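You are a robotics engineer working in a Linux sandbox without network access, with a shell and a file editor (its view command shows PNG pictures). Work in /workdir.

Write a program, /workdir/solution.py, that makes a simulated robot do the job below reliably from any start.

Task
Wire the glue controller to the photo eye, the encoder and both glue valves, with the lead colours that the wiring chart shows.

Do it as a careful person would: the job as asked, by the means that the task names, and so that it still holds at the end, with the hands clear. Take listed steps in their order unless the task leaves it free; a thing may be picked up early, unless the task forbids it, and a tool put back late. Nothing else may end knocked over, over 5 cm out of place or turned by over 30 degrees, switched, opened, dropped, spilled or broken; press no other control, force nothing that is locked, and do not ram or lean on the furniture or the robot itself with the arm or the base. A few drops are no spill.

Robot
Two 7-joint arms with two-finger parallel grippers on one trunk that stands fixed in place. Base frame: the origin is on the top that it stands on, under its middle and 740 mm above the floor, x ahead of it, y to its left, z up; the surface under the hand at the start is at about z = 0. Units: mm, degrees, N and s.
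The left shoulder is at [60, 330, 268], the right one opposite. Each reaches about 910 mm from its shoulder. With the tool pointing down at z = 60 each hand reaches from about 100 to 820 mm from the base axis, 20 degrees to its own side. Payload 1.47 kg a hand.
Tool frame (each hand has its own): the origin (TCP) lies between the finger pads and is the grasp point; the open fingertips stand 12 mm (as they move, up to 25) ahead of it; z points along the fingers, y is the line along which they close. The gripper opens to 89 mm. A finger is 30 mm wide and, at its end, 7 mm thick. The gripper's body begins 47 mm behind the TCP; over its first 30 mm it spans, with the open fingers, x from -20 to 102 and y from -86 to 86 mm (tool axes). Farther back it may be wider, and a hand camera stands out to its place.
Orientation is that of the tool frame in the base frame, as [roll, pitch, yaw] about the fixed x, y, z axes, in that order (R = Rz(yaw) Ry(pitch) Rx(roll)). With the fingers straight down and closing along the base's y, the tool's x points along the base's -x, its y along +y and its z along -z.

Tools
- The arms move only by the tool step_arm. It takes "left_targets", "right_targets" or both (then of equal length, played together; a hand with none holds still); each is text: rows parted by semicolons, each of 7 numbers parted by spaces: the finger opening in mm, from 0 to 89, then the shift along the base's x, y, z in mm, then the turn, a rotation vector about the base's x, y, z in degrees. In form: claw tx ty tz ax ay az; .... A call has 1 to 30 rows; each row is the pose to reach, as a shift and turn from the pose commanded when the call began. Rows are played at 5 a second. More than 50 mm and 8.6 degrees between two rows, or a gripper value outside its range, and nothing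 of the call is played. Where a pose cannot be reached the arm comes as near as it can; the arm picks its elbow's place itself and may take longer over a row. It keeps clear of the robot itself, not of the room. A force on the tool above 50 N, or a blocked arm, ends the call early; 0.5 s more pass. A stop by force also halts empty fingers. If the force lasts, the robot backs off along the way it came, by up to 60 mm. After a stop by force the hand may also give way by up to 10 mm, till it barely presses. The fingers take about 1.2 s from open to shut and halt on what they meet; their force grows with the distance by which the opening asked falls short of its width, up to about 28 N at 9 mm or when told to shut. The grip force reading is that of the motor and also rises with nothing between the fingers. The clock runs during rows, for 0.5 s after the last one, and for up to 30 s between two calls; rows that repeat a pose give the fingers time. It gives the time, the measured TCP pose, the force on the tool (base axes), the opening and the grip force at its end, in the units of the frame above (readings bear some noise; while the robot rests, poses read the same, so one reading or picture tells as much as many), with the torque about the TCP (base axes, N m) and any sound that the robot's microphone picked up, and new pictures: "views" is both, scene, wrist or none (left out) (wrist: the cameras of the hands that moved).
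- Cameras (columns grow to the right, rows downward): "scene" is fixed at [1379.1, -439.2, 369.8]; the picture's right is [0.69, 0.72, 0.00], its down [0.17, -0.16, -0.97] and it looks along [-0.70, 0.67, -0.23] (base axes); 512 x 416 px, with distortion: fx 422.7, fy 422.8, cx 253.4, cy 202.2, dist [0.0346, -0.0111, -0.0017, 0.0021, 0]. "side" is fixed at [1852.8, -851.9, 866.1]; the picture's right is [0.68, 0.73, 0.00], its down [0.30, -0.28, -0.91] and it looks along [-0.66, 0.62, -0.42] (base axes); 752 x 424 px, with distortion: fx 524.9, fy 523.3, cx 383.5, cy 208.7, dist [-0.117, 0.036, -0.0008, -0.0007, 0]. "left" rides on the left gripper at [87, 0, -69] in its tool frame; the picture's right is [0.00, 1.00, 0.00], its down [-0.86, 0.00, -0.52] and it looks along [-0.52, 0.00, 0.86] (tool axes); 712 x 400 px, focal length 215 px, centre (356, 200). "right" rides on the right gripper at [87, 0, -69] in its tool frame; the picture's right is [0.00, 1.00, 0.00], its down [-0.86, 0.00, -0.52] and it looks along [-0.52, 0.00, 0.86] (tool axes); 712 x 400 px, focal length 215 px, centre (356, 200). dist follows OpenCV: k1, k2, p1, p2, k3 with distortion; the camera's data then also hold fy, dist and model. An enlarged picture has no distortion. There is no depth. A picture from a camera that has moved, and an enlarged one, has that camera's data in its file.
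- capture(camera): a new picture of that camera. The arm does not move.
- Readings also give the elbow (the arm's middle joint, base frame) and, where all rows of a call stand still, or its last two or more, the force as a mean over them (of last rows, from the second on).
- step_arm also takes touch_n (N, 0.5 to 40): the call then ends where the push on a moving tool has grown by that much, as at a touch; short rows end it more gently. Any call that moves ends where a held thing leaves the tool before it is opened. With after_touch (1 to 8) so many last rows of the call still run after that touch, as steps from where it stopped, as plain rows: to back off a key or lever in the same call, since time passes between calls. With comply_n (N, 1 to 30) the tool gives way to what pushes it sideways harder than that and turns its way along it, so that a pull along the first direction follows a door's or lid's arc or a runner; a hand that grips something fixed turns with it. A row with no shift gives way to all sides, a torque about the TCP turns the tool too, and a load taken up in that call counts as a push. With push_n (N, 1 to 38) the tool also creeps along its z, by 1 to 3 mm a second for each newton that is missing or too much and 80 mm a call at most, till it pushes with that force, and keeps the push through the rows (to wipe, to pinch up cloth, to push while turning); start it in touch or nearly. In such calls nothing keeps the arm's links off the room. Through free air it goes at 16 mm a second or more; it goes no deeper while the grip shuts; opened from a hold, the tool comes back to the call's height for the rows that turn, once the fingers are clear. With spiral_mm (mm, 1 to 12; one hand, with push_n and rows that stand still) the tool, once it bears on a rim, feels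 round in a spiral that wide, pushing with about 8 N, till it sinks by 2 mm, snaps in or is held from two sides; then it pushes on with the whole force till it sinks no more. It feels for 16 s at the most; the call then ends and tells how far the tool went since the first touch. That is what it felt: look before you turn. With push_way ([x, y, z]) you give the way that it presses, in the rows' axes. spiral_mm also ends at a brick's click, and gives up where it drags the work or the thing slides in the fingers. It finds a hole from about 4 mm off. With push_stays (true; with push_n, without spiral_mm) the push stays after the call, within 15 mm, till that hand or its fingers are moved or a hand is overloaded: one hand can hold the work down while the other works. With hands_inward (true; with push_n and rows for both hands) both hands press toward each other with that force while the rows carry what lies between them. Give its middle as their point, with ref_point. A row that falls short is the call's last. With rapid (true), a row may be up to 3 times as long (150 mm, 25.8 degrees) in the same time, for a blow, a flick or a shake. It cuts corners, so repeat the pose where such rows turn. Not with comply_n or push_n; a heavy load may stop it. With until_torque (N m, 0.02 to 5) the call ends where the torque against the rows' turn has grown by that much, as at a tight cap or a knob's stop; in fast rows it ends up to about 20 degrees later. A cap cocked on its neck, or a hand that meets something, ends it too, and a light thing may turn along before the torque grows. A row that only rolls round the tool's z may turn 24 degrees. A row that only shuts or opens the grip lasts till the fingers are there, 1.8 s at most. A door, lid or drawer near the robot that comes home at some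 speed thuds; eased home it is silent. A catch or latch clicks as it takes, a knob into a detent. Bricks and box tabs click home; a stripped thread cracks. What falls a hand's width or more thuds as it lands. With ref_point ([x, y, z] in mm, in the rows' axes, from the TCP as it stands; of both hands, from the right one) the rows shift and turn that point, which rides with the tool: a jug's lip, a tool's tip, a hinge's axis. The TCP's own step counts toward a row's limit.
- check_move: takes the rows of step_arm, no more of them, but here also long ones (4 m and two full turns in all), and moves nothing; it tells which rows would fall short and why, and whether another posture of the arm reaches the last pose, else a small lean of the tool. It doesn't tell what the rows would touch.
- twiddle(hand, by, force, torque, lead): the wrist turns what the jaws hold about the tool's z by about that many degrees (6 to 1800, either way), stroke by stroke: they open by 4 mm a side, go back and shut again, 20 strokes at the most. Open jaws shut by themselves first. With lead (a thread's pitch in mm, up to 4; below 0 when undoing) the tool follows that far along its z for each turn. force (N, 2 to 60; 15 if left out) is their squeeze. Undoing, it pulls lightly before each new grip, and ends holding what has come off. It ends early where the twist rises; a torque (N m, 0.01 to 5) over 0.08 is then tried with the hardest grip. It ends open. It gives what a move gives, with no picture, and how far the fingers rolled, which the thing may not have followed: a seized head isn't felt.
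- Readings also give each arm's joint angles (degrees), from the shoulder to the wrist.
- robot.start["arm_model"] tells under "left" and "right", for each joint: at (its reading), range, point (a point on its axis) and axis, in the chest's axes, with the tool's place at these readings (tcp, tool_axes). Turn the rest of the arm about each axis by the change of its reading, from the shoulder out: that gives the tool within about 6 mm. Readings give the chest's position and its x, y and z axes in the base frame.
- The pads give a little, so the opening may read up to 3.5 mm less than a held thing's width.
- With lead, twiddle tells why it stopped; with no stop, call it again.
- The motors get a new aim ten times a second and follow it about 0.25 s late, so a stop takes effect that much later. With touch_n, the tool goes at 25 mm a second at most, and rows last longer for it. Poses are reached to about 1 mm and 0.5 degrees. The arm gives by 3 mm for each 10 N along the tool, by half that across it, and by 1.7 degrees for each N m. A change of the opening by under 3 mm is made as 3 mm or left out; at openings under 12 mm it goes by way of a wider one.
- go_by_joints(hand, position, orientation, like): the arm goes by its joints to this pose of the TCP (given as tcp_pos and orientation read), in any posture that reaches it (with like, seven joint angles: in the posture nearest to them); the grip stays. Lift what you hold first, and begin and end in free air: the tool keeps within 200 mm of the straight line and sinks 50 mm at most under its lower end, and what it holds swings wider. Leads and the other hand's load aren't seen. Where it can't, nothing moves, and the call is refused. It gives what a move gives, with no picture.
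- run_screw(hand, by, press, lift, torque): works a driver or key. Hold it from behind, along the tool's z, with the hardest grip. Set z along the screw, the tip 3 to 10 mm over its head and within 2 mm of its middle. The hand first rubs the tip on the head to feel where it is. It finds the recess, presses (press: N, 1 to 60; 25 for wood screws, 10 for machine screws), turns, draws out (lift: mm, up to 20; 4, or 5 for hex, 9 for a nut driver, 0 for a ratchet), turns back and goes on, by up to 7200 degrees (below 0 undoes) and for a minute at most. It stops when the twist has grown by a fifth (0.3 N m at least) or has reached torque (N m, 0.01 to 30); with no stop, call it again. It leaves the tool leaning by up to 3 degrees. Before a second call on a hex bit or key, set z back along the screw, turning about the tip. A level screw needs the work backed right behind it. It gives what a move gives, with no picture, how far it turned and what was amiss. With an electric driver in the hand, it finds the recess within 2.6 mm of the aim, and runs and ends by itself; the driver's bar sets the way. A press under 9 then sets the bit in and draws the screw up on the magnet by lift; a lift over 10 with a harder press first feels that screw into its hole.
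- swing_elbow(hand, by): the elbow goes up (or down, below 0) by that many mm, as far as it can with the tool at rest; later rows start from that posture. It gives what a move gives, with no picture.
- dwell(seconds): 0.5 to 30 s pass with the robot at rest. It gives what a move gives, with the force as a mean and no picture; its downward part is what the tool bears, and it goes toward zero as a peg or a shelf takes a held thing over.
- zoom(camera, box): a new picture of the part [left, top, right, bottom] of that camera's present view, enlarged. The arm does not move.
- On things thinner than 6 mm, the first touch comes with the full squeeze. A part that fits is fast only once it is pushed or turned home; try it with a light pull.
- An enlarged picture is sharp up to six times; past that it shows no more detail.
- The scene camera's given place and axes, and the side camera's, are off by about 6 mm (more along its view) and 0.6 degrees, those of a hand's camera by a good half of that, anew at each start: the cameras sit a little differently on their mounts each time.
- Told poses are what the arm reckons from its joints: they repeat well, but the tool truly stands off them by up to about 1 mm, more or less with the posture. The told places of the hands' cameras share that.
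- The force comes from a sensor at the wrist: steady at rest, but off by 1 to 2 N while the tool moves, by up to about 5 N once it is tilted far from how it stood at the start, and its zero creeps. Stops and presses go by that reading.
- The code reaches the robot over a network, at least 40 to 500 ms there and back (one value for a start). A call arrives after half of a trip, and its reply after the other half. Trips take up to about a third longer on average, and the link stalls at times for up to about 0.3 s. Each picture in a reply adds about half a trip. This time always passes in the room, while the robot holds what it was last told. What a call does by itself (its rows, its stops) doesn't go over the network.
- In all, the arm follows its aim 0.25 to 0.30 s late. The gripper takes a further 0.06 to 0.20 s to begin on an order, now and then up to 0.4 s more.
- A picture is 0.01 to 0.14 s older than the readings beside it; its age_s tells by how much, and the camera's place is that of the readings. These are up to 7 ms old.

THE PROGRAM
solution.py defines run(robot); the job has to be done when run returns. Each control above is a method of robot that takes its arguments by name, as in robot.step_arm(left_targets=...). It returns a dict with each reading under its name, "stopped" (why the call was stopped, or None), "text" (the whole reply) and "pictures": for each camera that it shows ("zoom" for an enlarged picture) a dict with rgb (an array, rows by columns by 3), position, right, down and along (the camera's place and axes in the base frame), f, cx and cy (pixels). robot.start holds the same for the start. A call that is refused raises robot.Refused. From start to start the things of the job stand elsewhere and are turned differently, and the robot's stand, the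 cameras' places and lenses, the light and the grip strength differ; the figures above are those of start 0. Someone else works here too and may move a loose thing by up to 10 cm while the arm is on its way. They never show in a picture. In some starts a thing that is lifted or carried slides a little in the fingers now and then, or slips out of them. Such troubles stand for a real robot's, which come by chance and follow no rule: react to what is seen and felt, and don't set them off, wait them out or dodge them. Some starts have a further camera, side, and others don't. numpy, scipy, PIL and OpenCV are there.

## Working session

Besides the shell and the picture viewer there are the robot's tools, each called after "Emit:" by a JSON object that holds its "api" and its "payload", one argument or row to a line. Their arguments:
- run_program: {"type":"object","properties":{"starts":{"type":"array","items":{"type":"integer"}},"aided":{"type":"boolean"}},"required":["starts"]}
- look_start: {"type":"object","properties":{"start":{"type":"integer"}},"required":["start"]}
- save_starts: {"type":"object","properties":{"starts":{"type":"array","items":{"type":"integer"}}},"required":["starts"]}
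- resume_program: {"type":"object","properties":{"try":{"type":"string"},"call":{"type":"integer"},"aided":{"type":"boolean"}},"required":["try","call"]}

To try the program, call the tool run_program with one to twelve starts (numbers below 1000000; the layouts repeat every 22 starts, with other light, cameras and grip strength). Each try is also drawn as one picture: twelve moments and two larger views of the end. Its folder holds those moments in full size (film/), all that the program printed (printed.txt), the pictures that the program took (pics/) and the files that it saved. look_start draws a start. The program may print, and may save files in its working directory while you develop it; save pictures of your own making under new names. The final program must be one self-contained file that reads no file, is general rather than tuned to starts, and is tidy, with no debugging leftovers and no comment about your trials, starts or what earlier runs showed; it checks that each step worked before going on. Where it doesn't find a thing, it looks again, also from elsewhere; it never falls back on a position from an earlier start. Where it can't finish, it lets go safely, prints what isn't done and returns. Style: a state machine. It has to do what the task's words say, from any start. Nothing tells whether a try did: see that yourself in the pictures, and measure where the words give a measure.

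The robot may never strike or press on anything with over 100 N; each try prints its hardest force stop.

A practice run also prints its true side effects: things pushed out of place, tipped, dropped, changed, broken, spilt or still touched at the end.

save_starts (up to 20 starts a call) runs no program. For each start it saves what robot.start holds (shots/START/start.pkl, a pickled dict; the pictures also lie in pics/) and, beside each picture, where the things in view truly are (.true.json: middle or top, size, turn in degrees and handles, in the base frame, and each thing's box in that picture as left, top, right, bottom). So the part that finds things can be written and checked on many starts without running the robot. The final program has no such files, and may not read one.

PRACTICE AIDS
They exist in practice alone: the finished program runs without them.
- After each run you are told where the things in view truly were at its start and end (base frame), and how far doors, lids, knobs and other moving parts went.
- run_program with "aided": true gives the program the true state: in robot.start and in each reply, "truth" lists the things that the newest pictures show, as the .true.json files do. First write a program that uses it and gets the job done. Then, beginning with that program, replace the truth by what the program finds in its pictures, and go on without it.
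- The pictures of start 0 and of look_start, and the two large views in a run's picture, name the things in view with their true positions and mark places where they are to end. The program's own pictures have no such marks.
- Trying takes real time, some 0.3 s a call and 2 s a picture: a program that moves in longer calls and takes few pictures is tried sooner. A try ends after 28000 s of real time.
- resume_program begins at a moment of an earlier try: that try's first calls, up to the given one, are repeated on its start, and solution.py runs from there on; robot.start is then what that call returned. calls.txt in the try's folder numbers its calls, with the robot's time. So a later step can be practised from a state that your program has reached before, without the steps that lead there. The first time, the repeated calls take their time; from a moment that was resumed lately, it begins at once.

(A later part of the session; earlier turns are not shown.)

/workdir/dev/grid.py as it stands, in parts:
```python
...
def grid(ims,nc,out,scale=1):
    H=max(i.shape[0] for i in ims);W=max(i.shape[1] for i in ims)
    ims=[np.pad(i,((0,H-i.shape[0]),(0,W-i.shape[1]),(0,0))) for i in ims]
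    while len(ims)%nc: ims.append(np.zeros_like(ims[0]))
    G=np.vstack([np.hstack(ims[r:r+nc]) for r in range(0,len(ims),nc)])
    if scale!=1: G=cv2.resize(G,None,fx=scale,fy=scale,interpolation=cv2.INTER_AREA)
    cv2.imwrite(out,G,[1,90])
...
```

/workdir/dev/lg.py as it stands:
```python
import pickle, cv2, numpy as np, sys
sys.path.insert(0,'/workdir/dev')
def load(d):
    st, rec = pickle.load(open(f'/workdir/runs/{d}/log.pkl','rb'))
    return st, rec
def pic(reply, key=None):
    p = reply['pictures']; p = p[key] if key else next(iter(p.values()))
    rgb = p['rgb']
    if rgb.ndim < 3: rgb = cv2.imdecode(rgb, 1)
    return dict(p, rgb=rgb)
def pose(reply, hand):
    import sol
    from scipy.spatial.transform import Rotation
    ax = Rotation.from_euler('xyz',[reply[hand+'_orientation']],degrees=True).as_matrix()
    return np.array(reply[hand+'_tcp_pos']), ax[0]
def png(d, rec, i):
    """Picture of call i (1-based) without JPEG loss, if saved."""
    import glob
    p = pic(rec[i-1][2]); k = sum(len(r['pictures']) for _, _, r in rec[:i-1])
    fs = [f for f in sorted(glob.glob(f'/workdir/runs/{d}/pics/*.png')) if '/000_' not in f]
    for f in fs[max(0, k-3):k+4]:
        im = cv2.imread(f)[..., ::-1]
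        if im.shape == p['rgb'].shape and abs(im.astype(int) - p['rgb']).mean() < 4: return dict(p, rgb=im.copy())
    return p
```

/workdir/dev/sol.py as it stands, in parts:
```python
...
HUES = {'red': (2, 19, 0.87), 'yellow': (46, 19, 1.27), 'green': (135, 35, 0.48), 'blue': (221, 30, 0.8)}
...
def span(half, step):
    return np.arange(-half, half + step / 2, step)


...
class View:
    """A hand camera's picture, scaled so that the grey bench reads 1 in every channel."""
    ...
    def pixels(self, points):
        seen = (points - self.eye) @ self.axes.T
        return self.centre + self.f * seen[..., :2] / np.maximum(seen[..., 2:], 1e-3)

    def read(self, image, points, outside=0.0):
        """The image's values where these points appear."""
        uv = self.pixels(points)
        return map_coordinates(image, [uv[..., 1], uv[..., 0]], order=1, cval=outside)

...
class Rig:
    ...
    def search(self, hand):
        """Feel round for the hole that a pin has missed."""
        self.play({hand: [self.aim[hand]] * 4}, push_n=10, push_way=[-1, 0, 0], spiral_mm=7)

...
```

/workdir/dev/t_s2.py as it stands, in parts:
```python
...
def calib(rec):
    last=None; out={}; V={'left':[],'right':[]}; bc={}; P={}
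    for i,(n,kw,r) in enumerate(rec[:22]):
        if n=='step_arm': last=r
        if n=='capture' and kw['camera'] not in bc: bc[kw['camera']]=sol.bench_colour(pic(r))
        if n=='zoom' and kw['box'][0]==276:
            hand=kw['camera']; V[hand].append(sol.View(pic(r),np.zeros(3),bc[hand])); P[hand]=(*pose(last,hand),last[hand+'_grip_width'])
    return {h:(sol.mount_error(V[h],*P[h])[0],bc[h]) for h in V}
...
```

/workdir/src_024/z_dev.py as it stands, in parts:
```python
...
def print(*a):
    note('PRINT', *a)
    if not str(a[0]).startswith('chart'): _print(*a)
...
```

```bash
cd /workdir; for r in 018 023 024 029 030; do grep -H "inspect" runs/${r}_start*/notes.txt; done | sed 's/runs.//; s/.notes.txt:/ /' | awk '{p=$(NF-1); if (p=="None") k="None"; else k=sprintf("%.1f",p); c[k]++; if (p=="None"|| p>2.7 || p<0.7) print} END{for(k in c) print k, c[k] | "sort -n"}'
```

```text
018_start24 [276] inspect GLUE 1 16.400000000000063 0.7
018_start24 [398] inspect GLUE 2 3.600000000000108 0.29
018_start24 [400] inspect PHOTO EYE 2.800000000000111 0.08
018_start24 [406] inspect VALVE B 3.2000000000001094 0.28
018_start24 [409] inspect SPEED 2.800000000000111 0.39
018_start25 [227] inspect VALVE B 2.800000000000111 0.2
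018_start27 [38] inspect PHOTO EYE 14.000000000000071 0.6
018_start27 [181] inspect VALVE B 21.600000000000044 0.75
018_start27 [267] inspect GLUE 1 2.800000000000111 0.28
018_start27 [275] inspect TRIGGER 3.2000000000001094 -0.04
018_start32 [214] inspect GLUE 2 2.800000000000111 0.24
018_start32 [216] inspect GLUE 1 2.800000000000111 0.06
018_start32 [218] inspect SPEED 3.2000000000001094 0.38
018_start32 [226] inspect TRIGGER 2.800000000000111 -0.05
018_start33 [64] inspect PHOTO EYE 11.60000000000008 0.58
018_start33 [212] inspect VALVE B 14.800000000000068 0.73
018_start33 [336] inspect TRIGGER 3.2000000000001094 0.18
018_start33 [338] inspect SPEED 2.800000000000111 0.42
018_start33 [342] inspect VALVE A 2.800000000000111 0.23
018_start33 [344] inspect GLUE 1 3.2000000000001094 0.24
018_start36 [221] inspect VALVE B 2.800000000000111 0.28
018_start36 [223] inspect GLUE 2 3.2000000000001094 0.16
018_start36 [225] inspect SPEED 3.2000000000001094 0.43
018_start36 [231] inspect PHOTO EYE 2.800000000000111 0.03
018_start36 [233] inspect TRIGGER 4.000000000000107 0.22
018_start36 [235] inspect GLUE 1 3.2000000000001094 0.06
018_start39 [182] inspect VALVE B 14.800000000000068 0.73
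018_start40 [246] inspect PHOTO EYE 4.400000000000105 0.24
018_start41 [276] inspect VALVE B 2.800000000000111 0.27
018_start41 [279] inspect TRIGGER 3.2000000000001094 0.18
018_start41 [283] inspect GLUE 1 2.800000000000111 0.22
018_start41 [285] inspect PHOTO EYE 2.800000000000111 0.26
018_start41 [287] inspect SPEED 2.800000000000111 0.37
018_start41 [289] inspect GLUE 2 4.000000000000107 0.27
018_start43 [256] inspect GLUE 2 3.2000000000001094 0.3
018_start43 [258] inspect TRIGGER 3.600000000000108 0.23
018_start43 [267] inspect VALVE A 2.800000000000111 0.25
018_start43 [270] inspect GLUE 1 2.800000000000111 0.26
018_start52 [213] inspect GLUE 2 3.2000000000001094 0.31
018_start52 [215] inspect SPEED 2.800000000000111 0.35
018_start52 [217] inspect GLUE 1 3.600000000000108 0.23
018_start52 [223] inspect TRIGGER 3.600000000000108 0.22
018_start52 [227] inspect PHOTO EYE 3.2000000000001094 0.25
023_start22 [222] inspect SPEED 2.800000000000111 0.34
023_start22 [225] inspect PHOTO EYE 3.2000000000001094 0.25
023_start23 [117] inspect VALVE A 18.000000000000057 0.75
023_start23 [204] inspect VALVE B 3.2000000000001094 0.31
023_start23 [208] inspect SPEED 4.000000000000107 0.35
023_start23 [210] inspect PHOTO EYE 3.2000000000001094 0.21
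023_start23 [212] inspect GLUE 2 4.000000000000107 0.35
023_start23 [214] inspect GLUE 1 4.400000000000105 0.28
023_start23 [218] inspect TRIGGER 4.800000000000104 0.24
023_start26 [218] inspect SPEED 1.2079226507921703e-13 0.38
023_start26 [222] inspect TRIGGER 0.40000000000011937 0.01
023_start26 [224] inspect ENCODER 3.2000000000001094 0.35
023_start26 [228] inspect GLUE 1 1.2079226507921703e-13 0.1
023_start26 [230] inspect GLUE 2 1.2079226507921703e-13 0.1
023_start28 [264] inspect GLUE 2 3.2000000000001094 0.33
023_start28 [269] inspect SPEED 3.600000000000108 0.4
023_start28 [271] inspect GLUE 1 3.2000000000001094 0.3
023_start28 [275] inspect VALVE A 3.2000000000001094 0.33
023_start29 [215] inspect GLUE 2 13.600000000000072 0.59
023_start34 [111] inspect VALVE A 13.600000000000072 0.7
023_start34 [164] inspect VALVE B 14.800000000000068 0.75
023_start34 [219] inspect ENCODER 2.800000000000111 0.31
023_start34 [223] inspect VALVE A 2.800000000000111 0.29
023_start35 [209] inspect TRIGGER 2.800000000000111 0.23
023_start37 [199] inspect VALVE B 14.40000000000007 0.75
023_start38 [39] inspect PHOTO EYE 16.80000000000006 0.59
023_start38 [221] inspect TRIGGER 2.800000000000111 0.11
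023_start38 [231] inspect GLUE 1 3.2000000000001094 0.26
023_start42 [38] inspect TRIGGER 11.60000000000008 0.56
023_start42 [220] inspect TRIGGER 2.800000000000111 0.17
023_start42 [224] inspect PHOTO EYE 2.800000000000111 0.04
023_start46 [150] inspect GLUE 1 14.800000000000068 0.71
023_start46 [159] inspect GLUE 1 3.2000000000001094 0.26
023_start46 [227] inspect GLUE 2 2.800000000000111 0.29
023_start46 [229] inspect ENCODER -0.3999999999998778 0.35
023_start46 [231] inspect VALVE B None 0.28
023_start46 [233] inspect VALVE B None 0.28
023_start46 [235] inspect VALVE B None 0.27
023_start46 [239] inspect TRIGGER 3.600000000000108 0.19
023_start46 [241] inspect GLUE 1 3.2000000000001094 0.27
023_start46 [245] inspect SPEED 2.800000000000111 0.42
023_start55 [34] inspect TRIGGER 10.400000000000084 0.53
023_start55 [181] inspect VALVE B 14.000000000000071 0.76
024_start28 [52] inspect PHOTO EYE 15.200000000000067 0.61
024_start28 [101] inspect SPEED 16.000000000000064 0.67
024_start28 [110] inspect SPEED 3.2000000000001094 0.4
024_start28 [252] inspect GLUE 2 3.600000000000108 0.34
024_start28 [256] inspect SPEED 3.2000000000001094 0.42
024_start28 [262] inspect GLUE 1 3.2000000000001094 0.31
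024_start28 [266] inspect VALVE A 2.800000000000111 0.32
024_start28 [268] inspect TRIGGER 3.600000000000108 0.26
024_start29 [165] inspect GLUE 2 13.600000000000072 0.63
024_start44 [199] inspect SPEED 2.800000000000111 0.37
024_start44 [201] inspect TRIGGER 3.600000000000108 0.21
024_start44 [203] inspect VALVE A 2.800000000000111 0.22
024_start44 [205] inspect GLUE 2 2.800000000000111 0.31
024_start44 [209] inspect PHOTO EYE 3.2000000000001094 0.03
024_start44 [211] inspect GLUE 1 2.800000000000111 0.25
024_start45 [99] inspect ENCODER 4.800000000000104 0.15
024_start45 [108] inspect ENCODER 4.800000000000104 0.14
024_start45 [287] inspect ENCODER 4.400000000000105 0.03
024_start47 [239] inspect PHOTO EYE 2.800000000000111 0.11
024_start49 [144] inspect GLUE 1 3.600000000000108 0.19
024_start49 [177] inspect VALVE B 14.800000000000068 0.72
024_start49 [234] inspect ENCODER 2.800000000000111 0.27
024_start49 [238] inspect PHOTO EYE 2.800000000000111 0.22
024_start50 [50] inspect PHOTO EYE 20.00000000000005 0.64
024_start50 [280] inspect PHOTO EYE 2.800000000000111 0.12
024_start50 [284] inspect TRIGGER 2.800000000000111 0.07
024_start51 [158] inspect GLUE 2 14.000000000000071 0.66
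024_start51 [215] inspect ENCODER 0.40000000000011937 0.38
024_start53 [236] inspect ENCODER 1.2079226507921703e-13 0.31
024_start54 [215] inspect GLUE 2 2.800000000000111 0.26
024_start54 [217] inspect TRIGGER 2.800000000000111 0.19
024_start54 [219] inspect PHOTO EYE 2.800000000000111 -0.0
024_start58 [157] inspect VALVE B 21.200000000000045 0.79
024_start58 [210] inspect TRIGGER 3.2000000000001094 0.24
024_start58 [220] inspect PHOTO EYE 2.800000000000111 0.09
024_start61 [251] inspect VALVE B 14.40000000000007 0.73
024_start61 [328] inspect GLUE 2 2.800000000000111 0.28
024_start61 [345] inspect GLUE 1 2.800000000000111 0.27
024_start61 [347] inspect TRIGGER 2.800000000000111 0.23
029_start48 [60] inspect PHOTO EYE 22.000000000000043 0.66
029_start48 [172] inspect GLUE 2 12.800000000000075 0.66
029_start48 [230] inspect PHOTO EYE 2.800000000000111 0.27
029_start56 [230] inspect TRIGGER 2.800000000000111 -0.01
029_start57 [163] inspect VALVE B 18.800000000000054 0.84
029_start57 [217] inspect TRIGGER 3.2000000000001094 0.16
029_start57 [219] inspect GLUE 1 3.2000000000001094 0.3
029_start57 [227] inspect SPEED 2.800000000000111 0.37
029_start60 [249] inspect PHOTO EYE 3.2000000000001094 0.3
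029_start62 [231] inspect VALVE B 2.800000000000111 0.24
029_start64 [46] inspect PHOTO EYE 11.200000000000081 0.52
029_start65 [252] inspect SPEED 2.800000000000111 0.37
029_start65 [258] inspect TRIGGER 2.800000000000111 0.07
029_start67 [168] inspect GLUE 1 12.800000000000075 0.69
029_start67 [268] inspect PHOTO EYE 2.800000000000111 0.21
029_start68 [158] inspect GLUE 1 15.200000000000067 0.69
029_start68 [226] inspect GLUE 2 2.800000000000111 0.28
029_start68 [230] inspect TRIGGER 2.800000000000111 0.2
029_start68 [235] inspect SPEED 2.800000000000111 0.38
030_start69 [230] inspect TRIGGER 3.2000000000001094 0.15
030_start69 [236] inspect GLUE 1 2.800000000000111 0.21
030_start70 [70] inspect PHOTO EYE 19.60000000000005 0.73
030_start70 [190] inspect GLUE 2 15.600000000000065 0.67
030_start70 [199] inspect GLUE 2 2.800000000000111 0.36
030_start70 [241] inspect SPEED 2.800000000000111 0.37
030_start70 [243] inspect GLUE 1 2.800000000000111 0.31
030_start70 [249] inspect TRIGGER 3.2000000000001094 0.24
030_start71 [42] inspect PHOTO EYE 16.80000000000006 0.68
030_start71 [176] inspect VALVE B 14.000000000000071 0.69
030_start71 [228] inspect GLUE 2 3.2000000000001094 0.23
030_start71 [234] inspect GLUE 1 3.2000000000001094 0.27
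030_start71 [236] inspect TRIGGER 4.000000000000107 0.15
030_start71 [238] inspect ENCODER 0.40000000000011937 0.33
030_start71 [242] inspect SPEED 2.800000000000111 0.37
030_start72 [58] inspect PHOTO EYE 15.200000000000067 0.65
030_start72 [281] inspect GLUE 2 0.40000000000011937 0.11
030_start72 [283] inspect PHOTO EYE 2.800000000000111 0.24
030_start72 [289] inspect SPEED 0.40000000000011937 0.37
030_start72 [295] inspect GLUE 1 0.40000000000011937 0.05
030_start73 [170] inspect GLUE 2 14.40000000000007 0.63
030_start74 [63] inspect PHOTO EYE 14.40000000000007 0.64
030_start74 [229] inspect SPEED 0.40000000000011937 0.43
030_start75 [214] inspect TRIGGER 2.800000000000111 0.2
030_start76 [241] inspect GLUE 2 3.2000000000001094 0.35
030_start76 [245] inspect VALVE B 3.600000000000108 0.26
030_start76 [247] inspect VALVE A 2.800000000000111 0.33
030_start76 [249] inspect TRIGGER 4.000000000000107 0.25
030_start76 [253] inspect GLUE 1 3.600000000000108 0.32
030_start76 [255] inspect SPEED 3.600000000000108 0.37
030_start77 [42] inspect PHOTO EYE 21.600000000000044 0.67
030_start77 [51] inspect PHOTO EYE 2.800000000000111 0.01
030_start77 [171] inspect VALVE B 15.200000000000067 0.7
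030_start77 [221] inspect GLUE 2 3.600000000000108 0.25
030_start77 [233] inspect SPEED 3.600000000000108 0.32
030_start77 [235] inspect GLUE 1 4.000000000000107 0.23
030_start77 [239] inspect TRIGGER 4.400000000000105 0.23
030_start78 [232] inspect ENCODER 4.800000000000104 0.21
030_start80 [164] inspect VALVE B 16.80000000000006 0.74
030_start80 [173] inspect VALVE B 2.800000000000111 0.31
030_start80 [215] inspect TRIGGER 2.800000000000111 0.03
030_start80 [222] inspect PHOTO EYE 3.600000000000108 0.26
030_start80 [224] inspect VALVE B 2.800000000000111 0.29
030_start80 [227] inspect GLUE 1 2.800000000000111 0.27
-0.4 1
0.0 4
None 3
0.4 7
0.8 27
1.2 52
1.6 81
2.0 86
2.4 102
2.8 67
3.2 35
3.6 16
4.0 7
4.4 4
4.8 4
10.4 1
11.2 1
11.6 2
12.8 2
13.6 3
14.0 4
14.4 4
14.8 5
15.2 4
15.6 1
16.0 1
16.4 1
16.8 3
18.0 1
18.8 1
19.6 1
20.0 1
21.2 1
21.6 2
22.0 1
```

```bash
cd /workdir/dev; cat t_s2.py | head -40; cat t_tow.py | head -50; cat grid.py; ls
```

```text
from lg import *
import sol
from grid import grid
def calib(rec):
    last=None; out={}; V={'left':[],'right':[]}; bc={}; P={}
    for i,(n,kw,r) in enumerate(rec[:22]):
        if n=='step_arm': last=r
        if n=='capture' and kw['camera'] not in bc: bc[kw['camera']]=sol.bench_colour(pic(r))
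        if n=='zoom' and kw['box'][0]==276:
            hand=kw['camera']; V[hand].append(sol.View(pic(r),np.zeros(3),bc[hand])); P[hand]=(*pose(last,hand),last[hand+'_grip_width'])
    return {h:(sol.mount_error(V[h],*P[h])[0],bc[h]) for h in V}
if __name__=='__main__':
  ims=[]
  for s in (0,3,4,12):
    st,rec=load(f'014_start{s}'); C=calib(rec)
    for i,(n,kw,r) in enumerate(rec[:24]):
        if n=='zoom' and tuple(kw['box'])==tuple(map(float,sol.ROW_BOX)):
            hand=kw['camera']; p=pic(r); v=sol.View(p,*C[hand])
            f=sol.find_sockets(v)
            print(s,i,hand,[(round(m,2),h,pl[:2].round(1).tolist()) for m,h,pl in f])
            if s in(4,12): ims.append(p['rgb'][...,::-1].copy())
  grid(ims[:4]+ims[-6:-2],2,'/workdir/view/sock.png',1)
"""t_tow.py RUN:call:colour:index ... : trace of the cord from a plug, with the tow's grip and goal."""
from lg import *
import sol,re,time
from t_s2 import calib
from t_lay import top
def restore(d,i):
    st,rec=load(d); C=calib(rec)
    class R:
        start=dict(st,pictures={k:dict(p,rgb=cv2.imdecode(p['rgb'],1)) for k,p in st['pictures'].items()}); Refused=ValueError
    j=sol.Job(R); c=j.cell; T=open(f'/workdir/runs/{d}/notes.txt').read()
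    c.sockets={k:np.array(v+[45.]) for k,v in eval(re.search(r"\{'GLUE 1.*\}",T)[0]).items()}
    m=re.search(r'chart \[ *([-\d.]+) +([-\d.]+) +([-\d.]+)\] ([-\d.]+)',T); f=sol.level(np.array(float(m[4])-90))
    c.chart=sol.Chart(np.array([float(m[k]) for k in (1,2,3)]),np.cross(sol.UP,f),f*.5-sol.UP*.866,None)
    for names,col in zip(sol.ROWS,('red','yellow','blue','green')): j.colour_of.update(dict.fromkeys(names,col))
    j.views=[sol.View(png(d,rec,k+1),*C[rec[k][1]['camera']]) for k in (i-2,i-1)]
    c.bench=sol.bench_extent(j.views,c.face-90)
    line=re.search(r'\[%d\] loose.*'%i,T)[0]
    j.loose=[sol.Plug({'r':'red','y':'yellow','g':'green','b':'blue'}[a],np.array([float(x),float(y),7]),float(h),1.7) for a,x,y,h in re.findall(r'(\w)\(([-\d]+),([-\d]+),([-\d]+)\|',line)]
    s=None
    for l in T.split('\n'):
        m=re.match(r'\[(\d+)\] pick .* -?\d+ ([A-Z]+(?: [A-Z12]+)?) (nan|-?\d+\.0) ',l)
        if m: s=m[2]
        m=re.match(r'\[(\d+)\]   (pushed True|press True)',l)
        if m and int(m[1])<i: c.filled.add(s)
    return j
if __name__=='__main__':
  ims=[]
  for a in sys.argv[1:]:
    d,i,col,k=a.split(':'); j=restore(d,int(i)); j.colour=col
    plug=[p for p in j.loose if p.colour==col][int(k)] if k!='-' else None
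    im,px=top(j); got={}
    orig=sol.along_cord
    def spy(s,e): got['s']=s; got['l']=orig(s,e); return got['l']
    sol.along_cord=spy; t=time.time(); tow=j.plan_tow(plug); sol.along_cord=orig
    print(a,j.cell.filled,len(got['s']),round(time.time()-t,1), tow and (j.task.hand,j.task.plug.at,j.task.grip[0],tow.args))
    for s,l in zip(got['s'],got['l']): cv2.circle(im,px(s),1,tuple(int(v) for v in cv2.applyColorMap(np.uint8([[min(255,l/3)]]),cv2.COLORMAP_JET)[0,0]),-1)
    if tow:
        cv2.circle(im,px(j.task.plug.at),8,(255,0,255),2)
        j.hover=lambda *a: j.view_of(j.task.plug.at); j.take=lambda:None; P=[]; j.put_down=P.append
        try: tow(); cv2.arrowedLine(im,px(j.task.plug.at),px(P[0]),(255,0,255),2)
        except sol.Trouble as e: print(e)
    ims.append(im)
  from grid import grid
  grid(ims,2,'/workdir/view/show.png',0.62)
import sys,cv2,numpy as np
def grid(ims,nc,out,scale=1):
    H=max(i.shape[0] for i in ims);W=max(i.shape[1] for i in ims)
    ims=[np.pad(i,((0,H-i.shape[0]),(0,W-i.shape[1]),(0,0))) for i in ims]
    while len(ims)%nc: ims.append(np.zeros_like(ims[0]))
    G=np.vstack([np.hstack(ims[r:r+nc]) for r in range(0,len(ims),nc)])
    if scale!=1: G=cv2.resize(G,None,fx=scale,fy=scale,interpolation=cv2.INTER_AREA)
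    cv2.imwrite(out,G,[1,90])
if __name__=='__main__':
    grid([cv2.imread(f) for f in sys.argv[3:]],int(sys.argv[2]),sys.argv[1])
base.py
build.sh
calls.py
chartm.py
charto.py
ed.py
exp_push.sh
geo.py
grid.py
kin.py
lg.py
mkres.py
mont.py
reach.py
rect.py
replay.py
show.py
sol.py
survey_sol.py
t_arm.py
t_box.py
t_cal.py
t_cal2.py
t_clut.py
t_col.py
t_cord.py
t_cost.py
t_cover.py
t_cross.py
t_dbg.py
t_hand.py
t_j5.py
t_lay.py
t_m.py
t_m2.py
t_multi.py
t_off.py
t_pin.py
t_plan.py
t_plugs.py
t_post.py
t_post2.py
t_s2.py
t_score.py
t_serve.py
t_show.py
t_sock.py
t_touch.py
t_touch2.py
t_tow.py
truth.py
```

```bash
cd /workdir/dev; cat > mk_insp.py <<'E'
"""collects all inspection views into insp.pkl"""
from lg import *
import sol,re,glob,os
from t_s2 import calib
out=[]
COL={}
for names,col in zip(sol.ROWS,('red','yellow','blue','green')): COL.update(dict.fromkeys(names,col))
for run in sys.argv[1:]:
  for d in sorted(glob.glob(f'/workdir/runs/{run}_start*')):
    d=os.path.basename(d); T=open(f'/workdir/runs/{d}/notes.txt').read()
    m=re.search(r"\{'GLUE 1.*\}",T)
    if not m or 'inspect' not in T: continue
    st,rec=load(d); C=calib(rec)
    S={k:np.array(v+[45.]) for k,v in eval(m[0]).items()}
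    s=None
    for l in T.split('\n'):
        m=re.match(r'\[(\d+)\] pick .* -?\d+ ([A-Z]+(?: [A-Z12]+)?) (nan|-?\d+\.0) ',l)
        if m: s=m[2]
        m=re.match(r'\[(\d+)\]   socket \[ *([-\d.]+) +([-\d.]+) *\] ([-\d.]+)',l)
        if m and float(m[4])>0.55: S[s][1]+=float(m[3])
        m=re.match(r'\[(\d+)\] inspect (.*) (\S+) (\S+)$',l)
        if m:
            i=int(m[1]); h=rec[i-1][1]['camera']; p=png(d,rec,i)
            out.append(dict(d=d,i=i,name=m[2],proud=None if m[3]=='None' else float(m[3]),pic=p,C=C[h],socket=S[m[2]].copy(),colour=COL[m[2]]))
pickle.dump(out,open('insp.pkl','wb')); print(len(out))
E
python3 mk_insp.py 018 023 024 029 030
cat > t_insp.py <<'E'
from lg import *
import sol
from grid import grid
I=pickle.load(open('insp.pkl','rb'))
def crop(e,txt=''):
    v=sol.View(e['pic'],*e['C']); u=v.pixels(e['socket']).round().astype(int)
    im=np.pad(e['pic']['rgb'],((200,200),(200,200),(0,0)))[u[1]+200-130:u[1]+200+70,u[0]+200-100:u[0]+200+100,::-1].copy()
    cv2.putText(im,f"{e['d'][1:3]}/{e['d'][9:]}:{e['i']} {e['proud'] or 0:.1f}",(2,14),0,0.5,(255,0,255),2)
    cv2.putText(im,txt,(2,195),0,0.5,(255,0,255),2)
    return im
if __name__=='__main__':
    sel=[e for e in I if e['proud'] and 3.9<e['proud']<7]
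    for n in ('ENCODER','VALVE A','VALVE B','PHOTO EYE'): sel+=[e for e in I if e['name']==n and e['proud'] and e['proud']<3.9][::16][:3]
    sel+=[e for e in I if e['proud'] and e['proud']>7][:5]
    grid([crop(e) for e in sel],8,'/workdir/view/show.png',1)
E
python3 t_insp.py
```

```text
536
```

View /workdir/view/show.png

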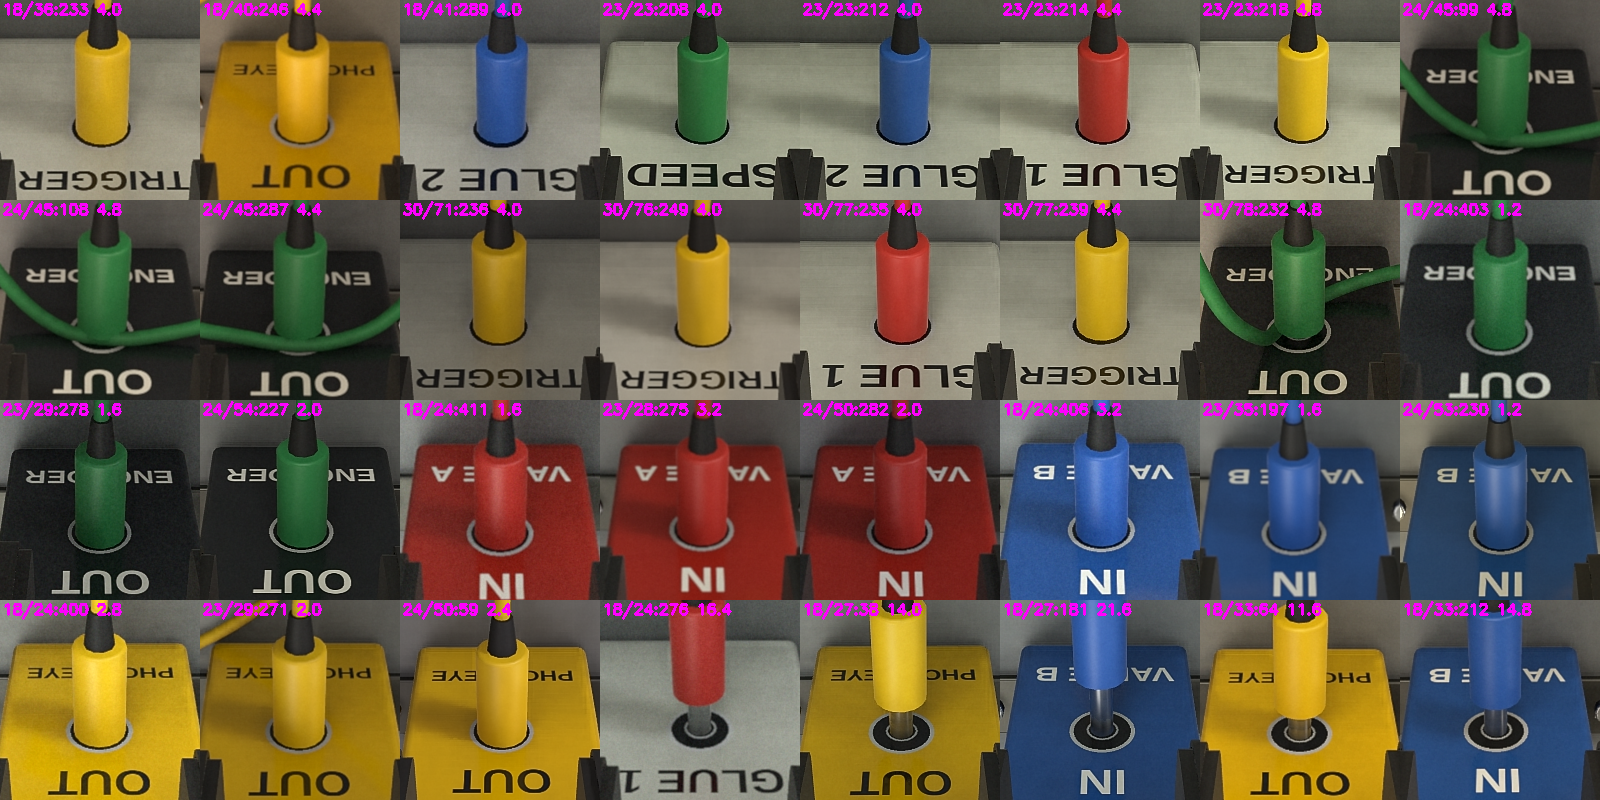

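```bash
cd /workdir/dev; cat > t_rim.py <<'E'
from t_insp import *
from sol import *
def rim(view, socket):
    angles=np.radians(span(100,8))
    outward=np.column_stack([0*angles,np.sin(angles),np.cos(angles)])
    points=socket+np.arange(6,12.1,0.25)[:,None,None]*outward
    col=np.max([np.minimum(view.tint[c]*3,1)*view.saturation for c in HUES],axis=0)
    return view.read(col,points).min(0)
R=[]
for e in I:
    v=View(e['pic'],*e['C']); r=rim(v,e['socket']); R.append((np.sort(r)[-2],e,r))
R.sort(key=lambda x:-x[0])
for s,e,r in R[:32]: print(e['d'],e['i'],e['name'],e['proud'] and round(e['proud'],1),round(s,2),''.join(str(int(min(9,x*10))) for x in r))
grid([crop(e,f'{s:.2f}') for s,e,r in R[:24]],8,'/workdir/view/show.png',1)
E
python3 t_rim.py
```

```text
024_start45 99 ENCODER 4.8 0.53 00055510000000000000000553
024_start45 108 ENCODER 4.8 0.52 00354400000000000000000554
024_start45 287 ENCODER 4.4 0.51 00004550000000000003550000
030_start78 232 ENCODER 4.8 0.49 00000000000000000000014500
023_start46 235 VALVE B None 0.38 00000000000000000000012333
023_start46 231 VALVE B None 0.37 00000000000000000000023333
023_start46 233 VALVE B None 0.05 00000000000000000000000000
024_start28 61 PHOTO EYE 2.0 0.0 00000000000000000000000000
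030_start72 283 PHOTO EYE 2.8 0.0 00000000000000000000000000
029_start64 55 PHOTO EYE 1.6 0.0 00000000000000000000000000
030_start71 51 PHOTO EYE 2.0 0.0 00000000000000000000000000
029_start64 229 PHOTO EYE 1.6 0.0 00000000000000000000000000
030_start71 240 PHOTO EYE 2.4 0.0 00000000000000000000000000
018_start24 276 GLUE 1 16.4 0.0 00000000000000000000000000
018_start24 398 GLUE 2 3.6 0.0 00000000000000000000000000
018_start24 400 PHOTO EYE 2.8 0.0 00000000000000000000000000
018_start24 403 ENCODER 1.2 0.0 00000000000000000000000000
018_start24 406 VALVE B 3.2 0.0 00000000000000000000000000
018_start24 409 SPEED 2.8 0.0 00000000000000000000000000
018_start24 411 VALVE A 1.6 0.0 00000000000000000000000000
018_start25 227 VALVE B 2.8 0.0 00000000000000000000000000
018_start25 229 GLUE 1 2.0 0.0 00000000000000000000000000
018_start25 231 VALVE A 2.0 0.0 00000000000000000000000000
018_start25 233 PHOTO EYE 2.0 0.0 00000000000000000000000000
018_start25 235 GLUE 2 1.6 0.0 00000000000000000000000000
018_start25 237 TRIGGER 2.0 0.0 00000000000000000000000000
018_start25 239 SPEED 1.2 0.0 00000000000000000000000000
018_start25 241 ENCODER 2.4 0.0 00000000000000000000000000
018_start27 38 PHOTO EYE 14.0 0.0 00000000000000000000000000
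018_start27 49 PHOTO EYE 1.6 0.0 00000000000000000000000000
018_start27 181 VALVE B 21.6 0.0 00000000000000000000000000
018_start27 265 PHOTO EYE 2.0 0.0 00000000000000000000000000
```

View /workdir/view/show.png

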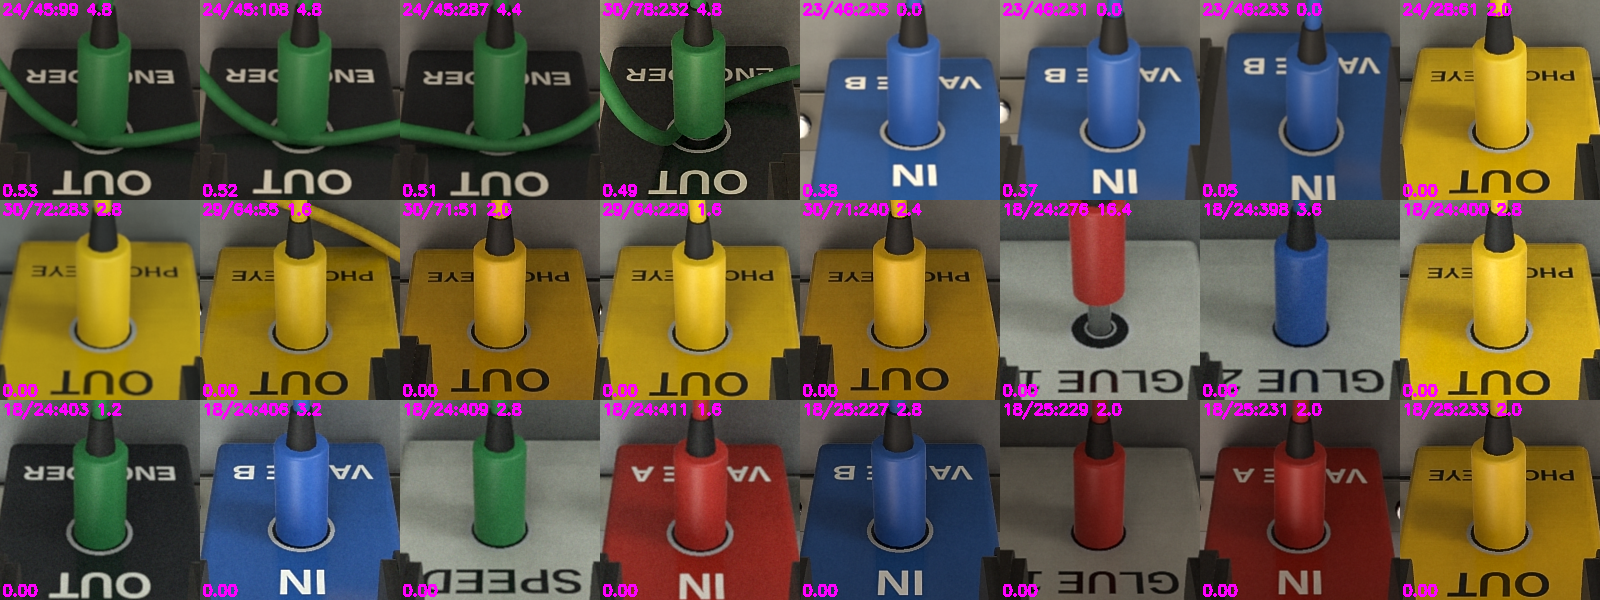

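```bash
cd /workdir/dev; cat > t_picks.py <<'E'
import re,glob,sys,os
rows=[]
for run in sys.argv[1:]:
  for d in sorted(glob.glob(f'/workdir/runs/{run}_start*')):
    T=open(d+'/notes.txt').read(); s=int(d.split('start')[1]); seq=[]; last=None
    for l in T.split('\n'):
        m=re.match(r'\[(\d+)\] pick (\w+) (\w+) \[(.*)\] (-?\d+) (.*) (nan|-?\d+\.0) \((.*)\) ([\d.]+)',l)
        if m: last=m
        if '  closed' in l and last:
            p,r,f,w=last[8].split(', '); base=abs(int(r))/10+abs(int(p)-4)/20+0.4+(0 if last[7]=='nan' else abs(float(last[7]))/35)
            lay=last[7]=='nan'
            seq.append(last[3][0]+('L' if lay else '')+('*%s'%last[1] if not lay and float(last[9])-base>2.9 else '')); last=None
        if 'Setback' in l and seq[-1:]!=['!']: seq.append('!')
        if '] tow' in l: seq.append('T')
    rows.append((s%22,os.path.basename(d),' '.join(seq)))
for r in sorted(rows): print(*r)
E
python3 t_picks.py 023 024 029 030
```

```text
0 023_start22 y y g g r r b b ! bL b
0 024_start44 y y g g r r b bL b
0 029_start66 y y g g r r b*148 bL b
1 023_start23 y y g*63 g r r b bL b
1 024_start45 y y g*63 g T T r*146 ! r*176 r b bL b
1 029_start67 y y g*61 g rL ! T rL r r b bL b
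2 023_start46 yL y y g g r r b bL b
2 029_start68 yL y y g g r r b bL b
3 024_start47 y y ! gL g g r r*150 b bL b
3 030_start69 y y gL g g r r*150 b bL b
4 023_start26 y y g g r r bL b bL b
4 029_start48 y y g g r r b bL b
4 030_start70 y y g g r r b bL b
5 024_start49 y y g g r r b bL b
5 030_start71 y y g g r r b bL b
6 023_start28 T ! gL g g r r bL b bL b
6 024_start28 T y y g g r r bL b bL b
6 024_start50 T y yL y gL g g r r bL b bL b
6 030_start72 T y yL y gL g g r r bL b bL b
7 023_start29 y ! yL ! yL ! yL y g*113 g*132 r r b*197 bL b
7 024_start29 y y*40 g*62 g r r b bL b
7 024_start51 y y*38 g*59 g*78 r r b bL b
7 030_start73 y y*49 g*71 g*90 r r b bL b
8 030_start74 y y g g r r b*161 bL b
9 024_start53 ! y yL y g g r r b bL b
9 030_start75 y y g g r r b bL b
10 024_start54 y y g g*82 r r b bL ! bL b
10 030_start76 y y g gL g r r b ! bL b
11 023_start55 y y ! y*64 g g r r b bL b
11 030_start77 y y g g r r b bL b
12 023_start34 y y g g*76 r r b bL b
12 029_start56 y y g g ! g r r b bL b
12 030_start78 y y g g*87 ! g*105 r r b bL b
13 023_start35 y y g g r r b bL b
13 029_start57 y y g g r r b bL b
14 024_start58 y y g g*78 r r b bL b
14 030_start80 y y g g*88 r r b bL b
15 023_start37 ! yL y y gL g*99 g r r b bL b
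15 029_start59 !
15 030_start59 yL y y gL g*101 gL !
16 023_start38 y y g g r r b bL b
16 029_start60 yL y yL y g g r r b bL b
17 024_start61 y y g g ! r r ! b bL ! b ! b
18 029_start62 y y gL g g r r b bL b
19 029_start63 y yL y T g g r r b bL b
20 023_start42 y y g g r r b bL b
20 029_start64 ! y y g g r r b bL b
21 029_start65 yL y yL y g g ! g r r b bL b
```

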